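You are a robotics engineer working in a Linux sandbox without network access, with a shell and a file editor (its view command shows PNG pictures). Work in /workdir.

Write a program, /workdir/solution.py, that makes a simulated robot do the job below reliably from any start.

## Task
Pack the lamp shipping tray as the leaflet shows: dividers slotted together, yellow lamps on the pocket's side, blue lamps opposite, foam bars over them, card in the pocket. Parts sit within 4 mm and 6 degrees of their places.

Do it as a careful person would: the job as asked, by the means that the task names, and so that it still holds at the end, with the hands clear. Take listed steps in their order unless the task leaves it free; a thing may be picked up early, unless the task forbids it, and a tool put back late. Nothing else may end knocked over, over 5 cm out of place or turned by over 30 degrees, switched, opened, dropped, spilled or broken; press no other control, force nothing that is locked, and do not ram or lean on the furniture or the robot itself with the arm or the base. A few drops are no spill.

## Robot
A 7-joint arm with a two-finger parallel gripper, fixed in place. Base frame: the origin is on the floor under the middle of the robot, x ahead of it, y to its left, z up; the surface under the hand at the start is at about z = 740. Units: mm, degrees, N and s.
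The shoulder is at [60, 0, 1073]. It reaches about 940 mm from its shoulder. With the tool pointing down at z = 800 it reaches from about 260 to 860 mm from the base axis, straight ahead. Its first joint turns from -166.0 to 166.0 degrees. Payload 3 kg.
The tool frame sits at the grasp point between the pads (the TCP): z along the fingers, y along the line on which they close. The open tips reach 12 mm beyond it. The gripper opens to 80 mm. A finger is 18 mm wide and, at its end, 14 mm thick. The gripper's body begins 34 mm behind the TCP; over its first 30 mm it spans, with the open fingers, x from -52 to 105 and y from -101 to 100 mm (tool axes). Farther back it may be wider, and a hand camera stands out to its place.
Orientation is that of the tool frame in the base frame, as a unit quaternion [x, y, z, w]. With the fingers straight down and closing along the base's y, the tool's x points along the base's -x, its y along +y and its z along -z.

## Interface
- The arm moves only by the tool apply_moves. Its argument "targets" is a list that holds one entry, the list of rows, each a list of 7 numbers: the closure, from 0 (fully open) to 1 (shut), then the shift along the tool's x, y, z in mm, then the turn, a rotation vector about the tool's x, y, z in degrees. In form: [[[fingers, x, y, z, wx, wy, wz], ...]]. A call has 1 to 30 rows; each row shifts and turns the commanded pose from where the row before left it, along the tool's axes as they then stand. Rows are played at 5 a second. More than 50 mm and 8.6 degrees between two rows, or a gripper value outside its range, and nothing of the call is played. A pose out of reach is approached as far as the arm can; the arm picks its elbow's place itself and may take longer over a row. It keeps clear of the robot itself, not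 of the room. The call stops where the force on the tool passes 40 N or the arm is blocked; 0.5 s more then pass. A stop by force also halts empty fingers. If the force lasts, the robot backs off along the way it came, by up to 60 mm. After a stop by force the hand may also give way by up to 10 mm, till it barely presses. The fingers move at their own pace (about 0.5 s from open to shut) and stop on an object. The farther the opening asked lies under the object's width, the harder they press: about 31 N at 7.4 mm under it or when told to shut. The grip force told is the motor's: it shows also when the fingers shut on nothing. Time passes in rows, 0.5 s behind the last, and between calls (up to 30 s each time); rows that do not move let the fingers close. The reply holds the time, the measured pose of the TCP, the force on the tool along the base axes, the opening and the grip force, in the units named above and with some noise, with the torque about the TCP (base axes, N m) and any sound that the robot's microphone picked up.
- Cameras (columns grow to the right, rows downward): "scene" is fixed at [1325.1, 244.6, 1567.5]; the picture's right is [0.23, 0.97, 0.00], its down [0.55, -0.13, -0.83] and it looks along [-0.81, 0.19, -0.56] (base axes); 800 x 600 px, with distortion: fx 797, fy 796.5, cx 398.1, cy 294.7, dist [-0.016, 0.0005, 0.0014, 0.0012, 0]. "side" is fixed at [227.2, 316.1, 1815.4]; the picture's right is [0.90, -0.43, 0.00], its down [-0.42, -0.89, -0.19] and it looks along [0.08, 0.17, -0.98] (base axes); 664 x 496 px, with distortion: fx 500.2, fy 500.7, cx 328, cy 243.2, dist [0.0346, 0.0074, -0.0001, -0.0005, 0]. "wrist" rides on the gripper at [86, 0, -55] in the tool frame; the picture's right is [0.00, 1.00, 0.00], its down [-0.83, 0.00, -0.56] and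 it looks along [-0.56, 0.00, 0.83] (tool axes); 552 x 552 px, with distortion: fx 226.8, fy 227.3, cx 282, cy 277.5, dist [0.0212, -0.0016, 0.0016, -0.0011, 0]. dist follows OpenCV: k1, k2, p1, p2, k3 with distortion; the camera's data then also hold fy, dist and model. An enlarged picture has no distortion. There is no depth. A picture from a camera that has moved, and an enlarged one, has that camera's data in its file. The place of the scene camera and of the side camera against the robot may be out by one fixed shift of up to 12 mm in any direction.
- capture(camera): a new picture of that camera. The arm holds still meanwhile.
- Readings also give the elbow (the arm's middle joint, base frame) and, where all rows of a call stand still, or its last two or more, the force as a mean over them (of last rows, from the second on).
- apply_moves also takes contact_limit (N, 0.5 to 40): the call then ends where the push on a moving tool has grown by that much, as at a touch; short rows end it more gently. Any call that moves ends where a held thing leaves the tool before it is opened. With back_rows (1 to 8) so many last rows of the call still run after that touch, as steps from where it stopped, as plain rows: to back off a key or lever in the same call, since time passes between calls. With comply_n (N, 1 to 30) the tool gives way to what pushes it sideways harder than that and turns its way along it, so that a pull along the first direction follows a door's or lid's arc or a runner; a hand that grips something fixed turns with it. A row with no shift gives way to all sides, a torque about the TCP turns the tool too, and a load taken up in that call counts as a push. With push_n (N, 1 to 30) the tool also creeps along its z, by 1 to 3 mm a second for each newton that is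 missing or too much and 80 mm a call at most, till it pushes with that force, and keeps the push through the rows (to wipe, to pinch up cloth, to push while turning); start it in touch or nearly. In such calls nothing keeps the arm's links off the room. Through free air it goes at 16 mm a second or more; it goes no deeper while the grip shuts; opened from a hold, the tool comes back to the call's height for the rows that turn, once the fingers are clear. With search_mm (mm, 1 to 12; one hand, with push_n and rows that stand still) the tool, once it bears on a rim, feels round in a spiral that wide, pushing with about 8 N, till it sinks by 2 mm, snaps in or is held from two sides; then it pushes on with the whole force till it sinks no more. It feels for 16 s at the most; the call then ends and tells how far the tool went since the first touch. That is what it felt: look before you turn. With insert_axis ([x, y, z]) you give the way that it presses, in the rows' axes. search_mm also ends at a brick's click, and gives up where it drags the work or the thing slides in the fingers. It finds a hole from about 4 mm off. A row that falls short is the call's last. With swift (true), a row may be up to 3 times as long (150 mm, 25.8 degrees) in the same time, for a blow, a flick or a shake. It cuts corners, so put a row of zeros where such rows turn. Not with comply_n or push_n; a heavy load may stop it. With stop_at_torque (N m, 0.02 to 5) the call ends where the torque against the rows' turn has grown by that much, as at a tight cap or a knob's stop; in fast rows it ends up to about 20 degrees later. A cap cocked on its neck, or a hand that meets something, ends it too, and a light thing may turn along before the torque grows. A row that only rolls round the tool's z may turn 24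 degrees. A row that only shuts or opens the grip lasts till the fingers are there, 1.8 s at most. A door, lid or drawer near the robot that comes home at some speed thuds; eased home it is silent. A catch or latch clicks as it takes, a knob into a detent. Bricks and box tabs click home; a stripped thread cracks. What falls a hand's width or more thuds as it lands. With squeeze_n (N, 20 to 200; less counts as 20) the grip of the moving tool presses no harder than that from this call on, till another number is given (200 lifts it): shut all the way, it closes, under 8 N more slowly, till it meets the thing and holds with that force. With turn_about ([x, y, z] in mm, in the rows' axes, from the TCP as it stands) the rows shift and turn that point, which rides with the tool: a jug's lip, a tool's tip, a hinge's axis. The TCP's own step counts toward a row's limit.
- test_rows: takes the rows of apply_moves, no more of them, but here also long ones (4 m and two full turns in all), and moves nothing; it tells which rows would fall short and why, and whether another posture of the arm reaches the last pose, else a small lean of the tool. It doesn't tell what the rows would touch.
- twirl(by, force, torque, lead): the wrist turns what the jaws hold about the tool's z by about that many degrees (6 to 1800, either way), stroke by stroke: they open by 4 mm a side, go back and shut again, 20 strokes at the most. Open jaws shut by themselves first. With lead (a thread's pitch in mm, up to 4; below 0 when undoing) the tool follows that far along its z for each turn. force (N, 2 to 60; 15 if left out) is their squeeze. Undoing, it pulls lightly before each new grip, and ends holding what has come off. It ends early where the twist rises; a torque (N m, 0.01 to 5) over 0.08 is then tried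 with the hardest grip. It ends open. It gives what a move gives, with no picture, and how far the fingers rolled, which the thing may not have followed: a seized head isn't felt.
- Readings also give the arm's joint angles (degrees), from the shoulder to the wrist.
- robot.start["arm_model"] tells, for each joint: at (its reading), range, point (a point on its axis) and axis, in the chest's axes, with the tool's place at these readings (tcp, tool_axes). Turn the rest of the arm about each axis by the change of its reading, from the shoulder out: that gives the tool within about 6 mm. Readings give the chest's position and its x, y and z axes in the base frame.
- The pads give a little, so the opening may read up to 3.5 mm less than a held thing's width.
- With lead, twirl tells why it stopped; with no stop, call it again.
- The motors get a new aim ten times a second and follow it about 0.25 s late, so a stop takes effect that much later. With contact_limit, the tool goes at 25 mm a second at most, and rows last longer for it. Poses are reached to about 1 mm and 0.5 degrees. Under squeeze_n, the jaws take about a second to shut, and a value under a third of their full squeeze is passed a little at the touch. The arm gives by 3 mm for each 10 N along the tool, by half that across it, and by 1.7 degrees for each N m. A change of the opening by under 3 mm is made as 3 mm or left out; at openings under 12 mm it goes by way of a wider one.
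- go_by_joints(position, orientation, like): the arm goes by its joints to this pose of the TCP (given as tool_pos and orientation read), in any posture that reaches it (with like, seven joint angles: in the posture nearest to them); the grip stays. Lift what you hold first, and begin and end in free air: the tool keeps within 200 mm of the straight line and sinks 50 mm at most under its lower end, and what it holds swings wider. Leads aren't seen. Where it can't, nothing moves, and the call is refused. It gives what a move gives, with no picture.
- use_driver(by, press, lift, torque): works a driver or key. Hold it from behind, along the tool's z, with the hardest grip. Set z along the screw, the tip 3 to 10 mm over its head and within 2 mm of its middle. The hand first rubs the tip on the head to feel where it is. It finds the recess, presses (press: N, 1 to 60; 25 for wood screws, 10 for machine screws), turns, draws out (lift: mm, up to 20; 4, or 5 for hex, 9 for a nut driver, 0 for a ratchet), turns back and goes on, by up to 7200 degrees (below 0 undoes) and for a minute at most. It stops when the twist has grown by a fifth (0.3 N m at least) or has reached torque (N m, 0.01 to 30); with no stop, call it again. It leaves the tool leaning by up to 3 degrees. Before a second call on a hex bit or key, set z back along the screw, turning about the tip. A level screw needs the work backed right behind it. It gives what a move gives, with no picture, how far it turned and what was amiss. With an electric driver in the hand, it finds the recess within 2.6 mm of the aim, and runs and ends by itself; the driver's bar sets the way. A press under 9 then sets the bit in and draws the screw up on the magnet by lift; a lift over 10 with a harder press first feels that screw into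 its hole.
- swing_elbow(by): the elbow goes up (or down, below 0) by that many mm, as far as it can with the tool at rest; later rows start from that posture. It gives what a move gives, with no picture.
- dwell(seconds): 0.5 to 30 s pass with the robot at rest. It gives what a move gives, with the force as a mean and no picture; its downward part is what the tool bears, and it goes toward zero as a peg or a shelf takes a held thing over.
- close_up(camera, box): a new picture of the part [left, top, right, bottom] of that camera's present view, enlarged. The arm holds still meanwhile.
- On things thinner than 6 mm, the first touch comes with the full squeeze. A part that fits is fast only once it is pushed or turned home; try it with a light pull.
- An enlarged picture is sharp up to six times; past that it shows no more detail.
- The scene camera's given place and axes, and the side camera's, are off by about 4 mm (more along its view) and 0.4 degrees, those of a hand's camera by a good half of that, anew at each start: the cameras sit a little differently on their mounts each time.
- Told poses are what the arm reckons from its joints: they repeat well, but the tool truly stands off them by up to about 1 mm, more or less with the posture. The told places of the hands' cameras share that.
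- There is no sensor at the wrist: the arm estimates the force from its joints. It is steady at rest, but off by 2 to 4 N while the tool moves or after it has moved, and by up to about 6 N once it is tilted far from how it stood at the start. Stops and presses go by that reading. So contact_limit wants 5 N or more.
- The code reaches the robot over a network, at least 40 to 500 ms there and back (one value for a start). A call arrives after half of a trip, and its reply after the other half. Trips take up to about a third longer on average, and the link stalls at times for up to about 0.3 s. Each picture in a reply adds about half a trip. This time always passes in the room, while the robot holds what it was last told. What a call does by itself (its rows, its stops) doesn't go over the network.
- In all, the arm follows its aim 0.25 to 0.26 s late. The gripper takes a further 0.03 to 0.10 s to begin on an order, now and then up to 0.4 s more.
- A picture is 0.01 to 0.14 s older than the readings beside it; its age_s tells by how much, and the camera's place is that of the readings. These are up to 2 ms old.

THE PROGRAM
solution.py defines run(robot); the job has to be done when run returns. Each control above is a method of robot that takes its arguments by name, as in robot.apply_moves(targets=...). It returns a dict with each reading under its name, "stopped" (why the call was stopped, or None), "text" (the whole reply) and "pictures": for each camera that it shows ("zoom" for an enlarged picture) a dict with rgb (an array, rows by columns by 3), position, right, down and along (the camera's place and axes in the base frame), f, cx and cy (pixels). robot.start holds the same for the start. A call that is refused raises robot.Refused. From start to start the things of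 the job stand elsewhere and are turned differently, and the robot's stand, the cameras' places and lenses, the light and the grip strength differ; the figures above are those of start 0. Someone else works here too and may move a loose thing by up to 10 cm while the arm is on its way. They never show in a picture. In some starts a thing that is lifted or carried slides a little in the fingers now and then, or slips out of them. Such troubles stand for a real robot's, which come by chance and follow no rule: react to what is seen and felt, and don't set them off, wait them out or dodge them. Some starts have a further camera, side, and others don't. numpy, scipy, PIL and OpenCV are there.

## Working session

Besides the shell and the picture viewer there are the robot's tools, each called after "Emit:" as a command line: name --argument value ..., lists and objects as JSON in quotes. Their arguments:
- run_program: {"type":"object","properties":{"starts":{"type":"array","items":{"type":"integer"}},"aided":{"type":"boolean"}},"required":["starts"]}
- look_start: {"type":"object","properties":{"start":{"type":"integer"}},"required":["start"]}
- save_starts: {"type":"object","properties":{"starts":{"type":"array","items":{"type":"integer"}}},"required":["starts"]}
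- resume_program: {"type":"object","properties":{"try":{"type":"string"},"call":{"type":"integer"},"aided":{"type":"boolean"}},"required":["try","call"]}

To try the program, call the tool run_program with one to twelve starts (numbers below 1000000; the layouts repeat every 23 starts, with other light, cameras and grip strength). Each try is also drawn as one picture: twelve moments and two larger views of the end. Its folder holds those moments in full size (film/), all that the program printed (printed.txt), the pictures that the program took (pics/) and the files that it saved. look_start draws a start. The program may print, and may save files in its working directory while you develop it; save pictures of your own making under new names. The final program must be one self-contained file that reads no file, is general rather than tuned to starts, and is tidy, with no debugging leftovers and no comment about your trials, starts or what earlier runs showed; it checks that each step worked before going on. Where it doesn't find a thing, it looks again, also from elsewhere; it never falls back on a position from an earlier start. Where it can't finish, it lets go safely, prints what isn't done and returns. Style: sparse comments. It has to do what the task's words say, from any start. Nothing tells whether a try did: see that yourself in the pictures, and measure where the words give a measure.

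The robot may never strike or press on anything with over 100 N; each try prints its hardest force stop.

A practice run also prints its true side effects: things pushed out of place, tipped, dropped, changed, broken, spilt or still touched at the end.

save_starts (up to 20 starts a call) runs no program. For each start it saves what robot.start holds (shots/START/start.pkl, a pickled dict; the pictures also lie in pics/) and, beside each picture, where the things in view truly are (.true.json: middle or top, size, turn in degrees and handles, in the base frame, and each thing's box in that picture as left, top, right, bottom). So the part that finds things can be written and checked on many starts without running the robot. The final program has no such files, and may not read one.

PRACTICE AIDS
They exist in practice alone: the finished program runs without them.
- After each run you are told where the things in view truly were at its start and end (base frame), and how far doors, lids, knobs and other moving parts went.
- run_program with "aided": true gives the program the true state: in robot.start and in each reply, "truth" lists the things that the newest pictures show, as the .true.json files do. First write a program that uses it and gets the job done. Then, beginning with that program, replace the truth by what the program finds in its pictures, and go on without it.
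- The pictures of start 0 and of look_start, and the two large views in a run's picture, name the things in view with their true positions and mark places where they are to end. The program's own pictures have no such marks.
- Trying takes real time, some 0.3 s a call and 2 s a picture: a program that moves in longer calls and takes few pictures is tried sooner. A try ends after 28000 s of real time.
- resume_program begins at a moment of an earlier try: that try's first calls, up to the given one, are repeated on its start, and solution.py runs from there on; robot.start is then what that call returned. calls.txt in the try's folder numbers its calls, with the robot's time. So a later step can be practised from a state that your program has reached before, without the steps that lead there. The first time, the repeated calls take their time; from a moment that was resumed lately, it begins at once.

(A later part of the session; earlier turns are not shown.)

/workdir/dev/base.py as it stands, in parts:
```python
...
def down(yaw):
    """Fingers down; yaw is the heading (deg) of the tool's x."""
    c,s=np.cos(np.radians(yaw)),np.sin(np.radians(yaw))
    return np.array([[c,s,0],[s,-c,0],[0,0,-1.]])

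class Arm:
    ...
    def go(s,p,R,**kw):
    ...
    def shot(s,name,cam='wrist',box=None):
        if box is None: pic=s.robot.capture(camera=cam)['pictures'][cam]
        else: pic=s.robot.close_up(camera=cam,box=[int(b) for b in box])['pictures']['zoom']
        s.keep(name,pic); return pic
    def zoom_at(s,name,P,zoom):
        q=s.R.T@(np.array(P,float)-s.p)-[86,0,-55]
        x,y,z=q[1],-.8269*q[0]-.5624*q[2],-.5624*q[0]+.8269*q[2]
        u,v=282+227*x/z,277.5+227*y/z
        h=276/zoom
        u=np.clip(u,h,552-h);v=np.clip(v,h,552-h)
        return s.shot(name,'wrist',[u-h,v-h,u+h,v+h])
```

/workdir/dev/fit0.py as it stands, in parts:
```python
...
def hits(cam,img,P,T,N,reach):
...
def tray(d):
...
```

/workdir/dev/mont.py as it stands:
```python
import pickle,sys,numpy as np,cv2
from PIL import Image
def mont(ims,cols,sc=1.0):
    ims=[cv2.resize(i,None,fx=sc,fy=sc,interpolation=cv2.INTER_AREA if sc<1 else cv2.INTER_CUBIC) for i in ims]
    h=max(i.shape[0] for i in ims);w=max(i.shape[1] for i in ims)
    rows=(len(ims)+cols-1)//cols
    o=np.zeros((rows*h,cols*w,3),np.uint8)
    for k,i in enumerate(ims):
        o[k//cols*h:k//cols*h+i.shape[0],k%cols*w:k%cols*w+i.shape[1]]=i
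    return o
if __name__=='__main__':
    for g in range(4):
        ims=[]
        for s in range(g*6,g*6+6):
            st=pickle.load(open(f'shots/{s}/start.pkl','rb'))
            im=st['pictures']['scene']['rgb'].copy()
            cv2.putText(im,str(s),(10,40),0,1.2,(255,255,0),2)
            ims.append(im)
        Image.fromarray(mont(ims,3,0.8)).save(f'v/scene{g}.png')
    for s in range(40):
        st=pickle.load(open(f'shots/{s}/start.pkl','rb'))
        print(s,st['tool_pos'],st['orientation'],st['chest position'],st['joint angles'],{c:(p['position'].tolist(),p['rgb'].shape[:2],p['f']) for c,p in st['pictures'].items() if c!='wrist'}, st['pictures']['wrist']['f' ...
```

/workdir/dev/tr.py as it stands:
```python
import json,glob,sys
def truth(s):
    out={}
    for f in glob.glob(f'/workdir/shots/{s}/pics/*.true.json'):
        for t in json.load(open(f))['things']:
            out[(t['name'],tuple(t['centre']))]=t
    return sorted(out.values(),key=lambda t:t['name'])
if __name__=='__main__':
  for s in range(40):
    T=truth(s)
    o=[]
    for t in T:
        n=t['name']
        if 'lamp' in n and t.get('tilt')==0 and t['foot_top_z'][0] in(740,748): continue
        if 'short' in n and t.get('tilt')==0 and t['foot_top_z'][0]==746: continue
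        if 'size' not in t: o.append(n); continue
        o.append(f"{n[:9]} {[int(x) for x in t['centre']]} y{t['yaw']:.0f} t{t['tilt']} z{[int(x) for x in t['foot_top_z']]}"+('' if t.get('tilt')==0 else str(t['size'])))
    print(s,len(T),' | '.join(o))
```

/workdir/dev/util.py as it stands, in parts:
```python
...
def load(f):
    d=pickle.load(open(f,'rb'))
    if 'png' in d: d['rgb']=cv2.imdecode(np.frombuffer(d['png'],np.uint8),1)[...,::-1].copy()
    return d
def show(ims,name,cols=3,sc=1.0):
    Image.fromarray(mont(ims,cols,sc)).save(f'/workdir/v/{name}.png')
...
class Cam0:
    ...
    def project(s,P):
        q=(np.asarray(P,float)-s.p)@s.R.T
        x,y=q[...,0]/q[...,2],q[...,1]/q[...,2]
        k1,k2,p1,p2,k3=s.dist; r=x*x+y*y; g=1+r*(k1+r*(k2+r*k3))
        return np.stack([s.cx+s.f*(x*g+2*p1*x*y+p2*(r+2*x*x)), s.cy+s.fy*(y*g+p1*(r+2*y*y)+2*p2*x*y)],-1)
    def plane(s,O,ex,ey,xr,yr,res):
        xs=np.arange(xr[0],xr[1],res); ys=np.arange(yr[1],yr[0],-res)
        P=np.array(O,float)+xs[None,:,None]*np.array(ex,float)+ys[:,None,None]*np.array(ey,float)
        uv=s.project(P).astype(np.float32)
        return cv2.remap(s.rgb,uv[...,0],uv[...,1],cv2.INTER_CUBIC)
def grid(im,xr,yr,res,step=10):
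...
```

View /workdir/v/a.png

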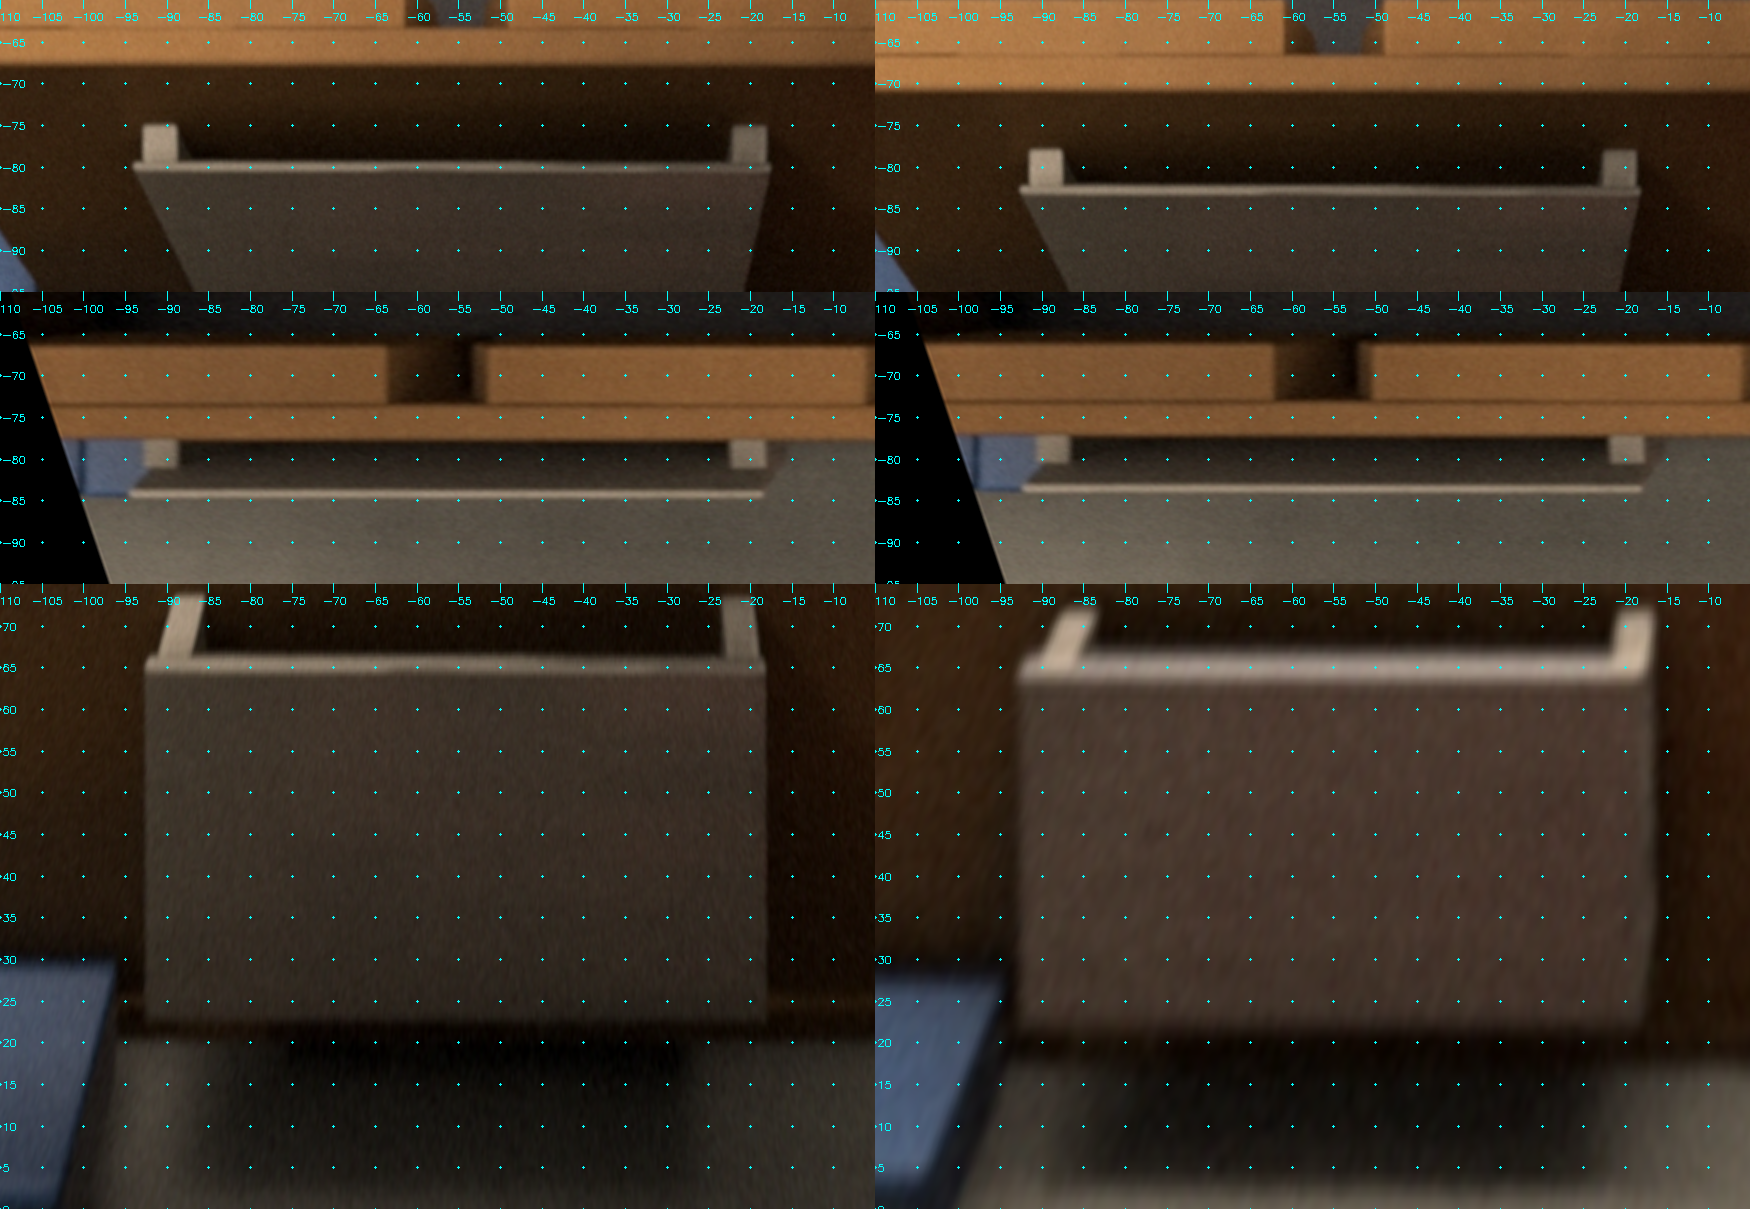

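```bash
cd /workdir; cat > dev/ex2.py <<'E'
def zoomP(a,name,cam,P,half):
    d=a.robot.start['pictures'][cam]
    q=np.array([d['right'],d['down'],d['along']])@(np.array(P,float)-d['position'])
    u,v=d['cx']+d['f']*q[0]/q[2],d['cy']+d['f']*q[1]/q[2]
    H,W=d['rgb'].shape[:2]
    h=d['f']*half/q[2]; w=h*W/H
    u=np.clip(u,w,W-w); v=np.clip(v,h,H-h)
    a.shot(name,cam,[u-w,v-h,u+w,v+h])
def tilted(yaw,tilt):
    return down(yaw)@Rot.from_euler('y',tilt,degrees=True).as_matrix()
def run(robot):
    a=Arm(robot)
    tr=robot.start['truth']
    card=[t for t in tr if 'card' in t['name']][0]
    y=card['yaw']-90; Rt=Rot.from_euler('z',y,degrees=True).as_matrix()
    T=np.array([*card['centre'][:2],740])+Rt@[-179,50,0]
    ld=[t for t in tr if 'long' in t['name']][0]
    zoomP(a,'ld','scene',ld['centre'],110)
    zoomP(a,'ld2','side',ld['centre'],130)
    for t in tr:
        if 'stick' in t['name'] and t['tilt']>0: zoomP(a,'lean','scene',t['centre'],100); zoomP(a,'lean2','side',t['centre'],100)
    k=0
    for yaw,tilt,d in [(270,0,230),(270,25,200),(270,-25,230),(180,0,250),(0,20,220),(90,0,230)]:
        R=tilted(yaw+y,tilt)
        look=R@Rot.from_euler('y',-15,degrees=True).as_matrix()[:,2]
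        p=T+[0,0,70]-look*(d+55)-R@[86,0,-55]
        a.go(p,R); a.zoom_at(f'z{k}',T+[0,0,60],1.6); k+=1
    a.go(T+Rt@[0,-150,330],down(270+y)); a.shot('wide')
    p=T+Rt@[0,-230,230]
    for k,yaw in enumerate((180,225,270,315,360)):
        a.go(p,down(y+yaw)); zoomP(a,f'hand{k}','scene',a.p+[0,0,80],150)
    R=tilted(270+y,20); a.go(T+Rt@[-54,-120,150],R); a.zoom_at('pocket0',T+Rt@[-54,-80,50],3)
    R=tilted(180+y,0); a.go(T+Rt@[-54,-90,150],R); a.zoom_at('pocket1',T+Rt@[-54,-80,50],2)
    R=tilted(180+y,0); a.go(T+Rt@[250,-50,170],R); a.zoom_at('stand0',T+Rt@[270,-50,30],1.5)
    R=tilted(270+y,0); a.go(T+Rt@[280,-50,170],R); a.zoom_at('stand1',T+Rt@[280,-50,30],1.3)
    R=tilted(270+y,0); a.go(T+Rt@[-235,-20,230],R); a.zoom_at('rack0',T+Rt@[-235,-20,30],1.4)
    pickle.dump((T,y),open('frame.pkl','wb'))
E
cat dev/base.py dev/ex2.py > solution.py
```

```text
(no output)
```

Emit:
run_program --starts '[13,8]' --aided true

```text
start 13: the program ran to its end; ended at 39 s after 36 calls; force stops 0; side effects: none; picture: runs/005_start13/film.png
truly, at the start (base frame, mm): long divider middle [681.0, 149.0, 754.0], turned 53.0 degrees; short divider middle [567.0, 239.0, 771.0], turned 45.0 degrees; short divider middle [590.0, 216.0, 771.0], turned 45.0 degrees; short divider middle [614.0, 192.0, 771.0], turned 45.0 degrees; green batch card middle [544.0, 262.0, 783.0], turned 45.0 degrees; yellow stick lamp middle [71.0, 478.0, 797.0], turned 115.0 degrees; yellow stick lamp middle [401.0, 731.0, 797.0], turned 48.0 degrees; yellow stick lamp middle [200.0, 645.0, 797.0], turned 26.0 degrees; yellow stick lamp middle [366.0, 773.0, 797.0], turned -150.0 degrees; pink foam bar middle [343.0, 207.0, 749.0], turned 123.0 degrees; blue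 stick lamp middle [137.0, 612.0, 797.0], turned 39.0 degrees; blue stick lamp middle [246.0, 330.0, 797.0], turned -144.0 degrees; blue stick lamp middle [166.0, 398.0, 797.0], turned 103.0 degrees; blue stick lamp middle [105.0, 541.0, 797.0], turned 130.0 degrees; pink foam bar middle [336.0, 347.0, 749.0], turned -40.0 degrees; lamp shipping tray middle [450.0, 422.0, 775.0], turned -45.0 degrees
truly, at the end (base frame, mm): long divider middle [681.0, 149.0, 754.0], turned 53.0 degrees; short divider middle [567.0, 239.0, 771.0], turned 45.0 degrees; short divider middle [590.0, 216.0, 771.0], turned 45.0 degrees; short divider middle [614.0, 192.0, 771.0], turned 45.0 degrees; green batch card middle [544.0, 262.0, 783.0], turned 45.0 degrees; yellow stick lamp middle [71.0, 478.0, 797.0], turned 115.0 degrees; yellow stick lamp middle [401.0, 731.0, 797.0], turned 48.0 degrees; yellow stick lamp middle [200.0, 645.0, 797.0], turned 26.0 degrees; yellow stick lamp middle [366.0, 773.0, 797.0], turned -150.0 degrees; pink foam bar middle [343.0, 207.0, 749.0], turned 123.0 degrees; blue stick lamp middle [137.0, 612.0, 797.0], turned 39.0 degrees; blue stick lamp middle [246.0, 330.0, 797.0], turned -144.0 degrees; blue stick lamp middle [166.0, 398.0, 797.0], turned 103.0 degrees; blue stick lamp middle [105.0, 541.0, 797.0], turned 130.0 degrees; pink foam bar middle [336.0, 347.0, 749.0], turned -40.0 degrees; yellow plug middle [160.0, 712.0, 746.0], turned -45.0 degrees
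go [ 461.4  432.6 1030.3] err [-0.04  0.72 -0.19] [ 0.11  0.04 -0.18] j [43.9, 9.5, 3.5, 112.6, -0.7, 57.9, 2.5] F [0.2, -0.3, 0.5] t 2.0
go [522.8 493.9 974.9] err [ 0.73 -0.82  0.07] [-0.17  0.09  0.14] j [44.7, 48.9, 3.2, 56.0, -1.3, 100.2, 2.7] F [-0.2, 0.6, -1.0] t 3.7
go [ 394.8  365.9 1014.8] err [-0.19 -0.24 -0.32] [ 0.11 -0.23  0.15] j [42.8, -12.4, 5.0, 151.2, -0.9, 16.0, 3.9] F [1.0, 1.2, 0.7] t 6.0
go [ 457.8  418.9 1049.6] err [0.32 0.76 0.39] [0.04 0.11 0.03] j [32.5, 6.5, 14.5, 113.7, -1.8, 60.1, 92.7] F [0.9, -0.6, 1.0] t 9.0
go [ 392.   484.7 1002.9] err [ 40.51 -41.42  28.64] [  19.36    0.39 -109.14] j [120.2, 98.8, -112.8, 116.3, 89.3, 102.8, 118.9] F [0.8, 0.4, 1.3] t 14.5
go [ 444.1  415.3 1030.3] err [-11.73  28.13   1.31] [ -8.01   8.18 -21.89] j [120.2, 98.7, -112.8, 116.2, 89.2, 102.8, 118.7] F [0.4, 0.6, 1.4] t 15.4
go [ 346.7  317.9 1070. ] err [-0.02 -0.26  0.9 ] [-0.04  0.11 -0.18] j [134.5, 84.4, -117.9, 133.6, 65.9, 105.8, -49.0] F [0.6, 0.5, -0.4] t 20.2
go [290.1 261.3 970. ] err [28.25 28.81 51.8 ] [ -0.2   -0.17 -46.37] j [137.2, 98.8, -116.2, 143.8, 73.7, 112.2, -9.1] F [0.1, -0.6, 1.4] t 22.3
go [290.1 261.3 970. ] err [28.35 28.81 51.9 ] [-0.11 -0.23 -1.38] j [137.2, 98.8, -116.2, 143.8, 73.7, 112.2, -9.2] F [0.4, -0.8, 1.5] t 23.2
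go [290.1 261.3 970. ] err [28.35 28.81 51.8 ] [-2.000e-02 -2.600e-01  4.362e+01] j [137.2, 98.8, -116.2, 143.8, 73.7, 112.2, -9.2] F [0.4, -0.4, 1.7] t 24.1
go [290.1 261.3 970. ] err [28.35 28.81 51.9 ] [ 0.09 -0.27 88.62] j [137.2, 98.8, -116.2, 143.8, 73.7, 112.2, -9.2] F [0.4, -0.4, 1.5] t 24.9
go [290.1 261.3 970. ] err [28.35 28.81 51.8 ] [  0.21  -0.25 133.62] j [137.2, 98.8, -116.2, 143.8, 73.7, 112.2, -9.2] F [0.4, -0.4, 1.6] t 25.8
go [329.7 377.3 890. ] err [ 0.05 -0.36 -0.3 ] [-0.28  0.32 -0.21] j [129.4, 80.6, -90.8, 122.7, 69.3, 101.8, -39.0] F [0.4, 0.6, -0.6] t 27.7
go [351.  398.5 890. ] err [-0.26  0.53  0.8 ] [ 0.02 -0.26  0.54] j [136.9, 82.3, -91.1, 131.7, 83.4, 85.6, 50.8] F [0.4, -0.6, -0.3] t 30.8
go [594.2 211.8 910. ] err [ 1.2  1.7 -0.6] [-0.17  0.19 -0.8 ] j [92.7, 80.1, -90.6, 115.1, 81.1, 86.4, 22.1] F [-0.8, 0.1, 0.3] t 32.9
go [615.4 190.6 910. ] err [ 0.58 -0.18  1.1 ] [ 0.04 -0.11 -0.03] j [88.4, 75.1, -87.8, 112.9, 77.0, 82.1, -68.4] F [0.6, -0.8, 0.8] t 36.0
go [272.5 576.  970. ] err [ 2.03  3.34 -1.6 ] [0.12 0.3  0.33] j [134.2, 76.9, -94.2, 103.8, 76.0, 91.2, -14.9] F [-0.4, -0.1, -1.6] t 39.3

start 8: the program ran to its end; ended at 51 s after 38 calls; force stops 0; side effects: none; picture: runs/005_start8/film.png
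truly, at the start (base frame, mm): long divider middle [774.0, 122.0, 765.0], turned 39.0 degrees; short divider middle [709.0, 239.0, 771.0], turned 45.0 degrees; short divider middle [732.0, 216.0, 771.0], turned 45.0 degrees; short divider middle [755.0, 192.0, 771.0], turned 45.0 degrees; green batch card middle [685.0, 262.0, 783.0], turned 45.0 degrees; yellow stick lamp middle [284.0, 564.0, 797.0], turned -60.0 degrees; yellow stick lamp middle [590.0, 611.0, 797.0], turned -108.0 degrees; yellow stick lamp middle [541.0, 296.0, 797.0], turned 141.0 degrees; yellow stick lamp middle [517.0, 658.0, 772.0], turned 125.0 degrees; pink foam bar middle [379.0, 324.0, 749.0], turned -56.0 degrees; blue stick lamp middle [359.0, 675.0, 797.0], turned -68.0 degrees; blue stick lamp middle [422.0, 403.0, 797.0], turned -143.0 degrees; blue stick lamp middle [175.0, 558.0, 797.0], turned -84.0 degrees; blue stick lamp middle [459.0, 783.0, 797.0], turned -116.0 degrees; pink foam bar middle [587.0, 137.0, 749.0], turned -46.0 degrees; yellow lead middle [215.0, 660.0, 743.0]
truly, at the end (base frame, mm): long divider middle [774.0, 122.0, 765.0], turned 39.0 degrees; short divider middle [709.0, 239.0, 771.0], turned 45.0 degrees; short divider middle [732.0, 216.0, 771.0], turned 45.0 degrees; short divider middle [755.0, 192.0, 771.0], turned 45.0 degrees; green batch card middle [685.0, 262.0, 783.0], turned 45.0 degrees; yellow stick lamp middle [284.0, 564.0, 797.0], turned -60.0 degrees; yellow stick lamp middle [590.0, 611.0, 797.0], turned -108.0 degrees; yellow stick lamp middle [541.0, 296.0, 797.0], turned 141.0 degrees; yellow stick lamp middle [517.0, 658.0, 772.0], turned 125.0 degrees; pink foam bar middle [379.0, 324.0, 749.0], turned -56.0 degrees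; blue stick lamp middle [359.0, 675.0, 797.0], turned -68.0 degrees; blue stick lamp middle [422.0, 403.0, 797.0], turned -143.0 degrees; blue stick lamp middle [175.0, 558.0, 797.0], turned -84.0 degrees; blue stick lamp middle [459.0, 783.0, 797.0], turned -116.0 degrees; pink foam bar middle [587.0, 137.0, 749.0], turned -46.0 degrees; yellow plug middle [302.0, 712.0, 746.0], turned -45.0 degrees
go [ 602.4  432.6 1030.3] err [-0.54  0.32  0.11] [-0.24  0.27 -0.28] j [51.1, 29.0, -15.9, 84.9, 8.5, 67.6, -11.5] F [-1.4, -0.5, 0.1] t 4.1
go [663.8 493.9 974.9] err [-27.37 -28.82  24.87] [  0.2  -11.36   0.03] j [43.3, 61.9, -12.5, 30.4, 8.9, 101.9, -8.2] F [-1.0, 0.9, 0.3] t 6.1
go [ 535.8  365.9 1014.8] err [-0.39  0.36 -0.12] [ 0.11 -0.23  0.15] j [55.1, 4.5, -17.2, 131.2, 12.1, 19.9, -17.0] F [2.3, 0.3, -1.7] t 8.7
go [ 598.8  418.9 1049.6] err [-0.68  1.16 -0.11] [-0.11  0.04  0.13] j [59.6, 27.3, -27.0, 87.0, 13.0, 68.8, 75.6] F [-0.1, 0.6, -0.5] t 12.1
go [ 533.   484.7 1002.9] err [ 40.31 -39.92  28.14] [ 1.893e+01 -2.000e-02 -1.080e+02] j [100.2, 86.2, -104.6, 95.1, 86.0, 92.8, 118.8] F [-0.3, -0.5, -0.1] t 15.7
go [ 585.1  415.3 1030.3] err [-11.63  29.13   0.51] [ -8.11   8.13 -20.4 ] j [100.2, 86.2, -104.6, 95.0, 86.0, 92.8, 118.8] F [-0.2, -0.4, -0.3] t 16.9
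go [ 487.7  317.9 1070. ] err [-0.12 -0.16  0.7 ] [ 0.06  0.15 -0.28] j [114.4, 68.2, -106.5, 116.0, 63.2, 94.3, -51.1] F [-0.3, 0.8, -0.8] t 22.0
go [431.1 261.3 970. ] err [-0.25  0.51  0.1 ] [-0.06  0.15  0.54] j [123.7, 81.2, -103.0, 136.9, 74.7, 92.3, 31.0] F [0.5, -0.5, 0.5] t 25.5
go [431.1 261.3 970. ] err [ 0.05  0.11 -0.4 ] [ 0.11 -0.   -0.57] j [124.7, 76.9, -102.1, 137.0, 72.1, 88.4, -14.0] F [-1.0, 0.8, 0.6] t 27.8
go [431.1 261.3 970. ] err [0.55 0.11 0.  ] [-0.11 -0.04 -0.03] j [125.8, 71.4, -101.4, 137.3, 69.2, 83.9, -57.2] F [-0.1, -0.2, 0.0] t 30.1
go [431.1 261.3 970. ] err [-0.75  0.11  0.4 ] [ 0.32 -0.16  0.32] j [127.7, 65.7, -100.9, 138.1, 66.0, 78.7, -100.2] F [0.5, 0.4, 0.6] t 32.3
go [431.1 261.3 970. ] err [ 0.35 -0.69 -0.2 ] [-0.19 -0.17  0.03] j [128.7, 58.7, -100.2, 138.2, 61.3, 73.5, -143.1] F [-0.8, 0.5, 0.4] t 34.6
go [470.7 377.3 890. ] err [-0.45  0.84 -0.4 ] [0.31 0.12 0.52] j [105.2, 75.7, -84.6, 102.9, 63.8, 96.7, -40.5] F [-2.3, -0.5, 1.1] t 38.0
go [492.  398.5 890. ] err [ 0.14 -0.27  0.4 ] [-0.06  0.15 -0.33] j [111.9, 82.3, -89.0, 112.9, 83.5, 86.2, 43.9] F [-0.5, -0.3, -0.2] t 41.5
go [735.2 211.8 910. ] err [-0.4  0.4  0.3] [ 0.13  0.32 -0.44] j [66.9, 81.9, -87.6, 82.3, 81.7, 89.0, 29.5] F [-1.6, -0.1, -0.9] t 43.9
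go [756.4 190.6 910. ] err [ 0.48 -0.78 -0.8 ] [ 0.34 -0.23  0.33] j [62.0, 79.3, -84.0, 78.3, 78.3, 86.0, -60.0] F [-0.6, 1.1, 0.1] t 47.3
go [413.5 576.  970. ] err [-0.17  1.04  1.3 ] [ 0.26 -0.02  0.44] j [113.4, 77.0, -91.9, 89.3, 76.7, 91.9, -21.0] F [0.2, -0.6, -0.8] t 50.7
```

```bash
cd /workdir/dev; python3 -c "
from util import *
A='/workdir/runs/005_start13/';B='/workdir/runs/005_start8/'
show([load(f)['rgb'] for f in [A+'ld.pkl',A+'ld2.pkl',B+'lean.pkl',B+'lean2.pkl']],'a',2,.9)
show([load(B+f'hand{k}.pkl')['rgb'] for k in range(5)],'b',3,.8)
"
```

```text
(no output)
```

View /workdir/v/a.png

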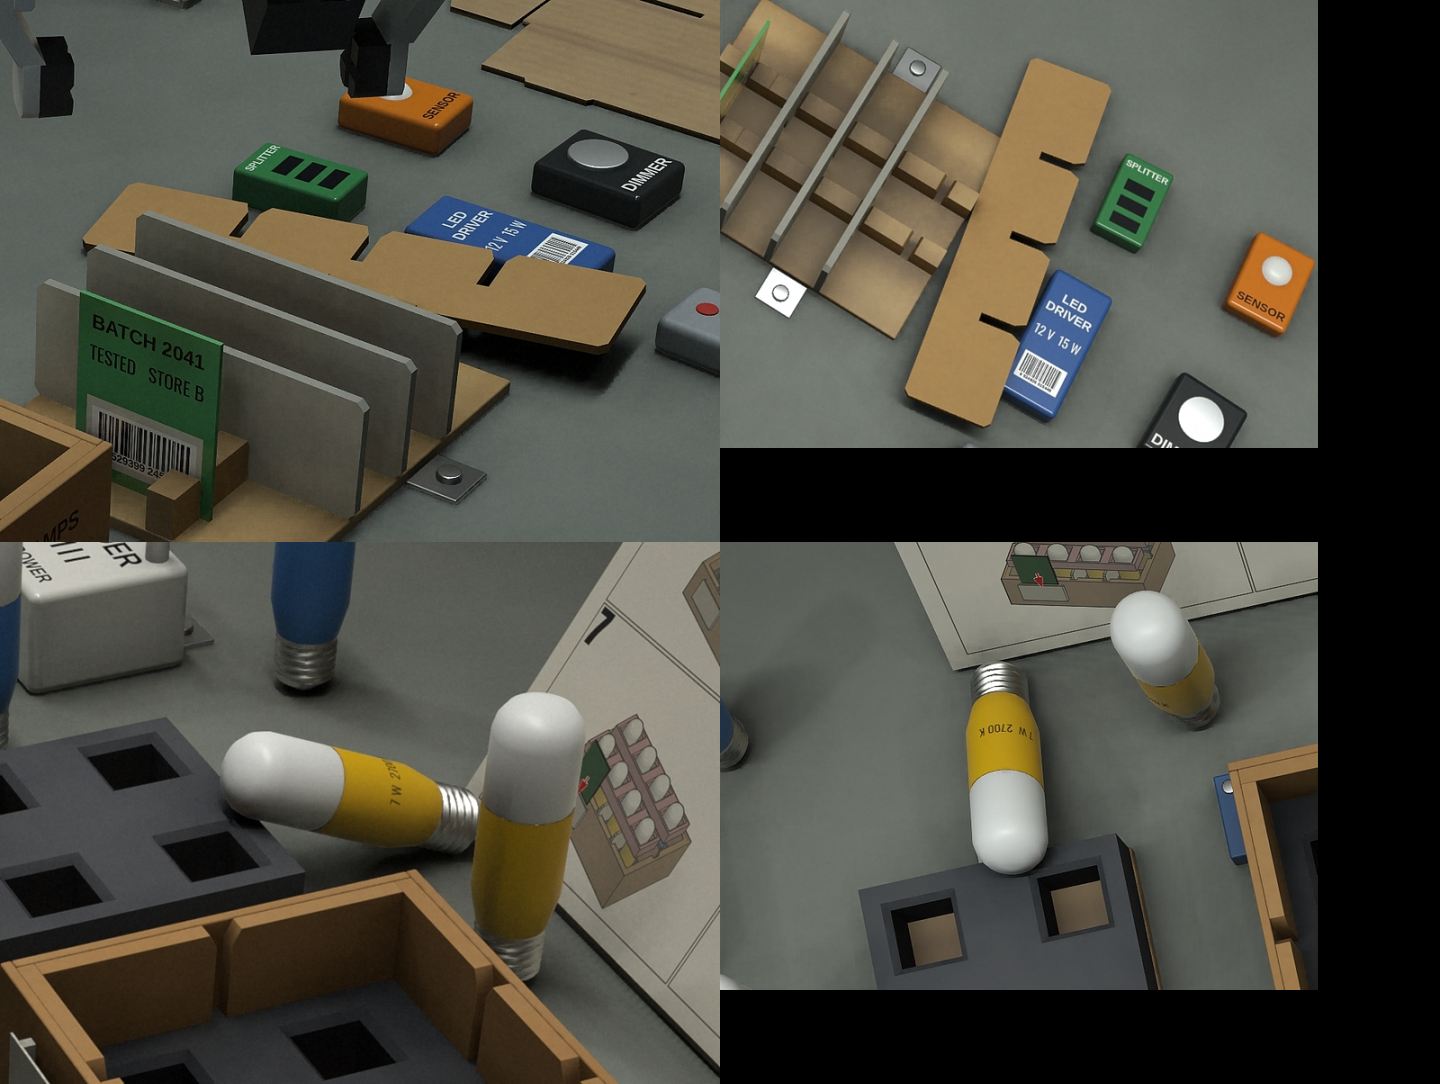

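View /workdir/v/b.png

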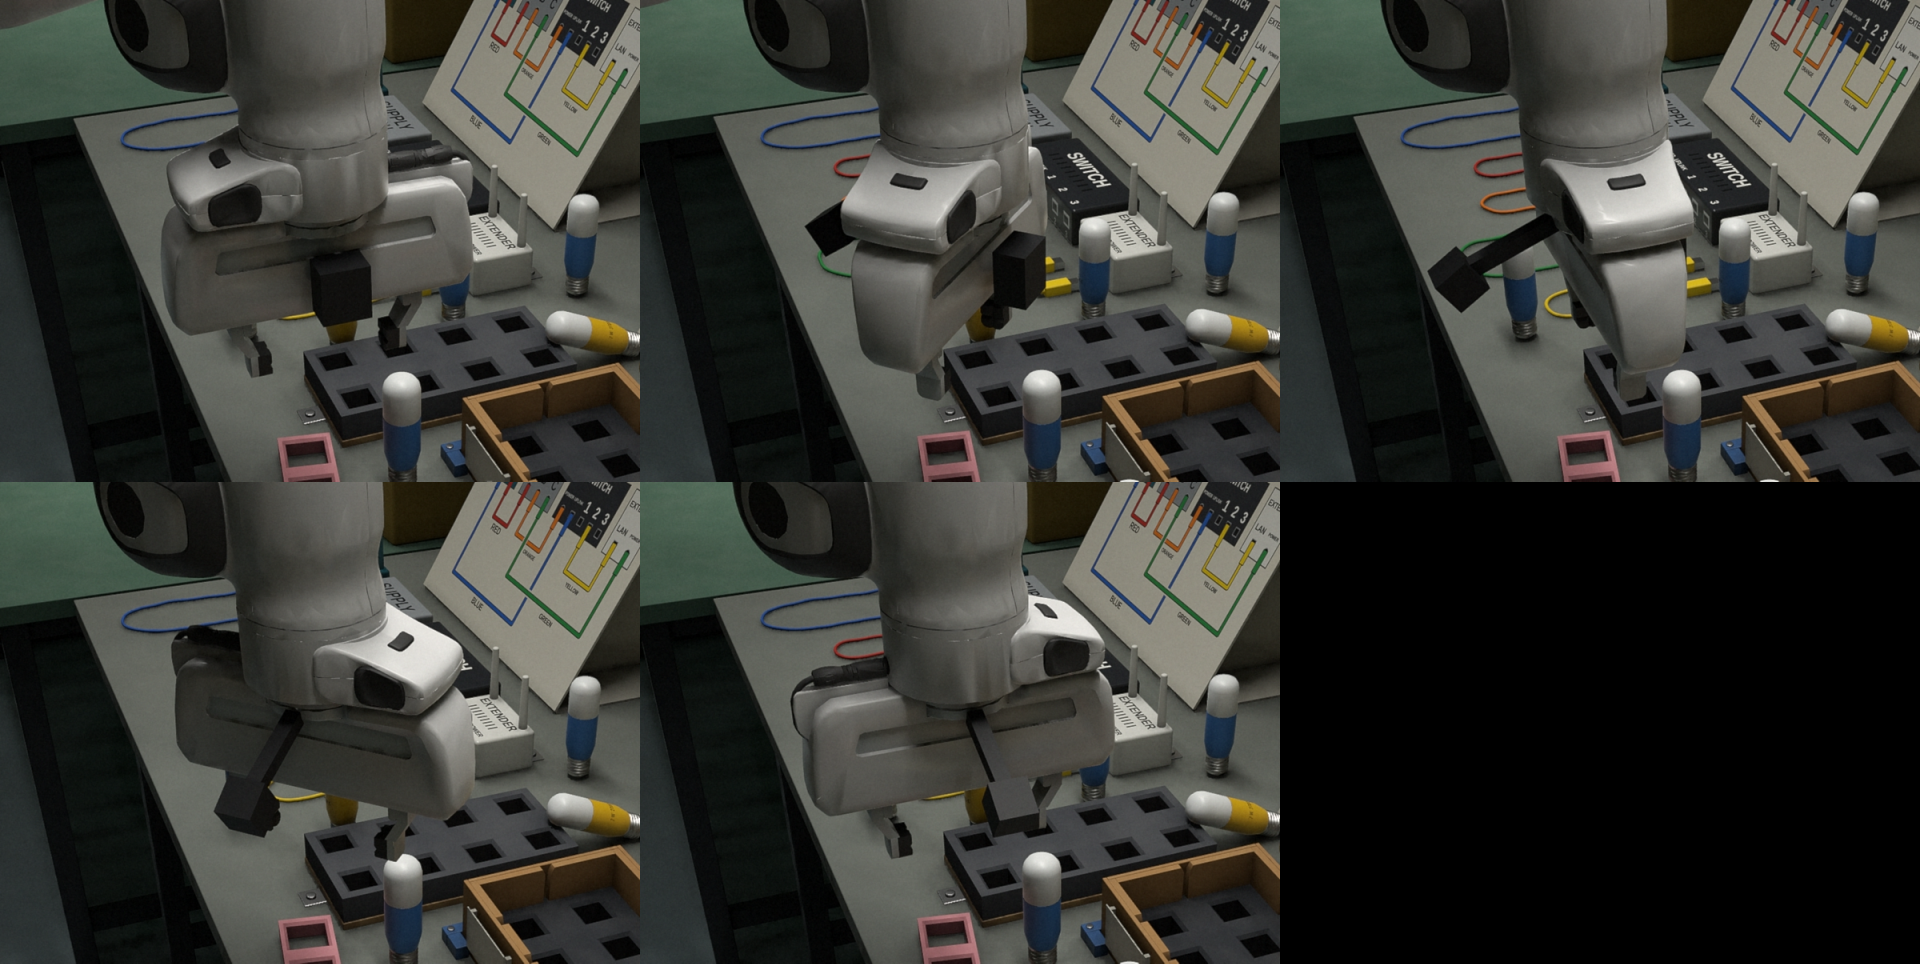

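```bash
cd /workdir/dev; cat > cal1.py <<'E'
from fit0 import *
import sys
def cal(D,names):
    T,y=pickle.load(open(D+'frame.pkl','rb'))
    ds=[load(D+n+'.pkl') for n in names]
    fs=[d['rgb'][...,0].astype(np.float32)-d['rgb'][...,2] for d in ds]
    x=np.array([T[0],T[1],810,y, 0,0,0,0,0,0, 118.5,76.5,108,66,5.5],float)
    def model(x):
        E=tray(x[10:]); R=Rot.from_euler('z',x[3],degrees=True).as_matrix()
        return E[:,:3]@R.T+x[:3],E[:,3:6]@R.T,E[:,6:]@R.T
    for reach in(8,4,3,2):
        H=[hits(Cam0(d,x[4:10]),f,*model(x),reach) for d,f in zip(ds,fs)]
        def res(x,sep=False):
            P=model(x)[0]
            r=[np.sum((Cam0(d,x[4:10]).project(P[ok])-h[ok])*n[ok],1) for d,(h,n,ok) in zip(ds,H)]
            return r if sep else np.concatenate(r+[[(x[2]-810)*.01]])
        x=least_squares(res,x,loss='cauchy',f_scale=.5).x
    print(T,x.round(2),[round(float(np.median(abs(r))),2) for r in res(x,True)])
    np.save(D+'cal.npy',x)
for s in (13,8):
    cal(f'/workdir/runs/005_start{s}/',['z0','z1','z2','z3'])
    cal(f'/workdir/runs/005_start{s}/',['z0','z1','z2','z3','z4','z5'])
E
python3 cal1.py; python3 -c "
from util import *
D='/workdir/runs/005_start8/'
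x=np.load(D+'cal.npy'); fix=x[4:10]
C=lambda n:Cam0(load(D+n+'.pkl'),fix)
R=Rot.from_euler('z',x[3],degrees=True).as_matrix(); O=np.array([x[0],x[1],0]); ex,ey=R[:,0],R[:,1]
ims=[]
xr,yr=(140,360),(-135,35)
for n,z in [('stand1',746),('stand1',764)]:
    ims.append(grid(C(n).plane(O+[0,0,z],ex,ey,xr,yr,.26),xr,yr,.26))
xr,yr=(-330,-110),(-160,120)
for n,z in [('rack0',768)]:
    ims.append(grid(C(n).plane(O+[0,0,z],ex,ey,xr,yr,.43),xr,yr,.43,20))
ims.append(load(D+'pocket1.pkl')['rgb'])
show(ims,'a',2)
"
```

```text
[452.78322523 423.92745289 740.        ] [453.05 424.69 810.55 -44.68  -0.87  -0.98   4.75   0.03   0.1   -0.24 118.32  76.34 107.8   65.83   5.5 ] [0.15, 0.07, 0.16, 0.07]
[452.78322523 423.92745289 740.        ] [453.   424.72 810.54 -44.65  -1.03  -0.92   5.15   0.08   0.15  -0.26 118.18  76.27 107.67  65.74   5.47] [0.18, 0.08, 0.15, 0.09, 0.13, 0.1]
[593.78322523 423.92745289 740.        ] [594.01 424.41 809.01 -44.96  -0.13  -1.27   2.21  -0.19  -0.16  -0.26 118.03  76.18 107.49  65.62   5.43] [0.11, 0.11, 0.24, 0.13]
[593.78322523 423.92745289 740.        ] [594.14 424.47 809.07 -45.12  -0.16  -0.41   0.67  -0.16  -0.21  -0.13 118.75  76.7  108.13  66.01   5.43] [0.1, 0.14, 0.27, 0.22, 0.1, 0.09]
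```

View /workdir/v/a.png

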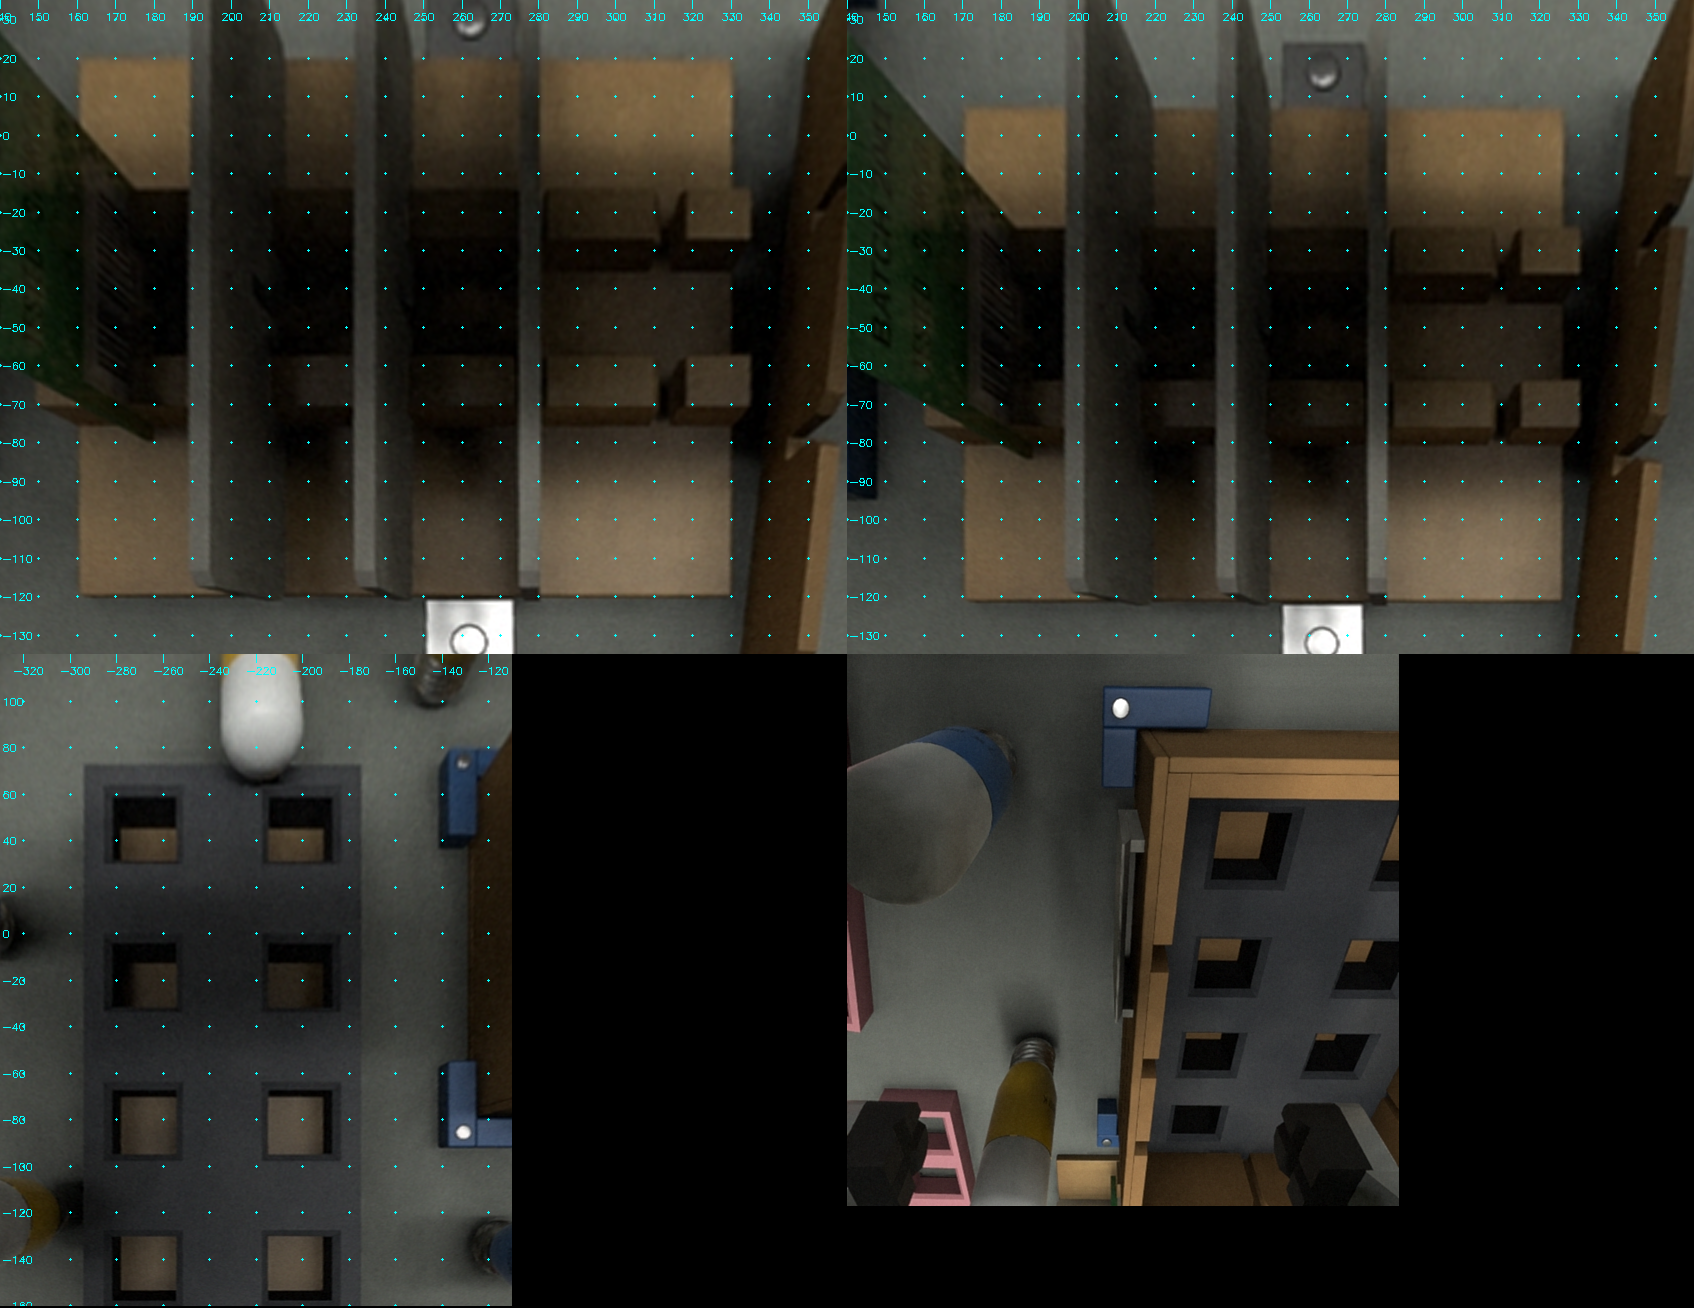

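```bash
cd /workdir/dev; python3 -c "
from util import *
from tr import truth
def frame(s):
    T=truth(s); card=[t for t in T if 'card' in t['name']][0]
    a=np.radians(card['yaw']-90); ex=np.array([np.cos(a),np.sin(a),0]); ey=np.array([-np.sin(a),np.cos(a),0])
    O=np.array(card['centre']); O[2]=0
    return O-179*ex+50*ey,ex,ey
ims=[]
for s,cam in [(22,'scene'),(22,'side'),(0,'side'),(24,'side')]:
    st=pickle.load(open(f'/workdir/shots/{s}/start.pkl','rb'))
    O,ex,ey=frame(s)
    xr,yr=(-900,900),(-950,500)
    im=grid(Cam0(st['pictures'][cam]).plane(O+[0,0,740],ex,ey,xr,yr,2.),xr,yr,2.,100)
    for p in ([0,0,0],[60,0,0]):
        d=np.array(p)-O; cv2.circle(im,(int((d@ex-xr[0])/2),int((yr[1]-d@ey)/2)),4,(255,0,0),-1)
    ims.append(im)
show(ims,'a',2)
st=pickle.load(open(f'/workdir/shots/22/start.pkl','rb'))
"
```

```text
(no output)
```

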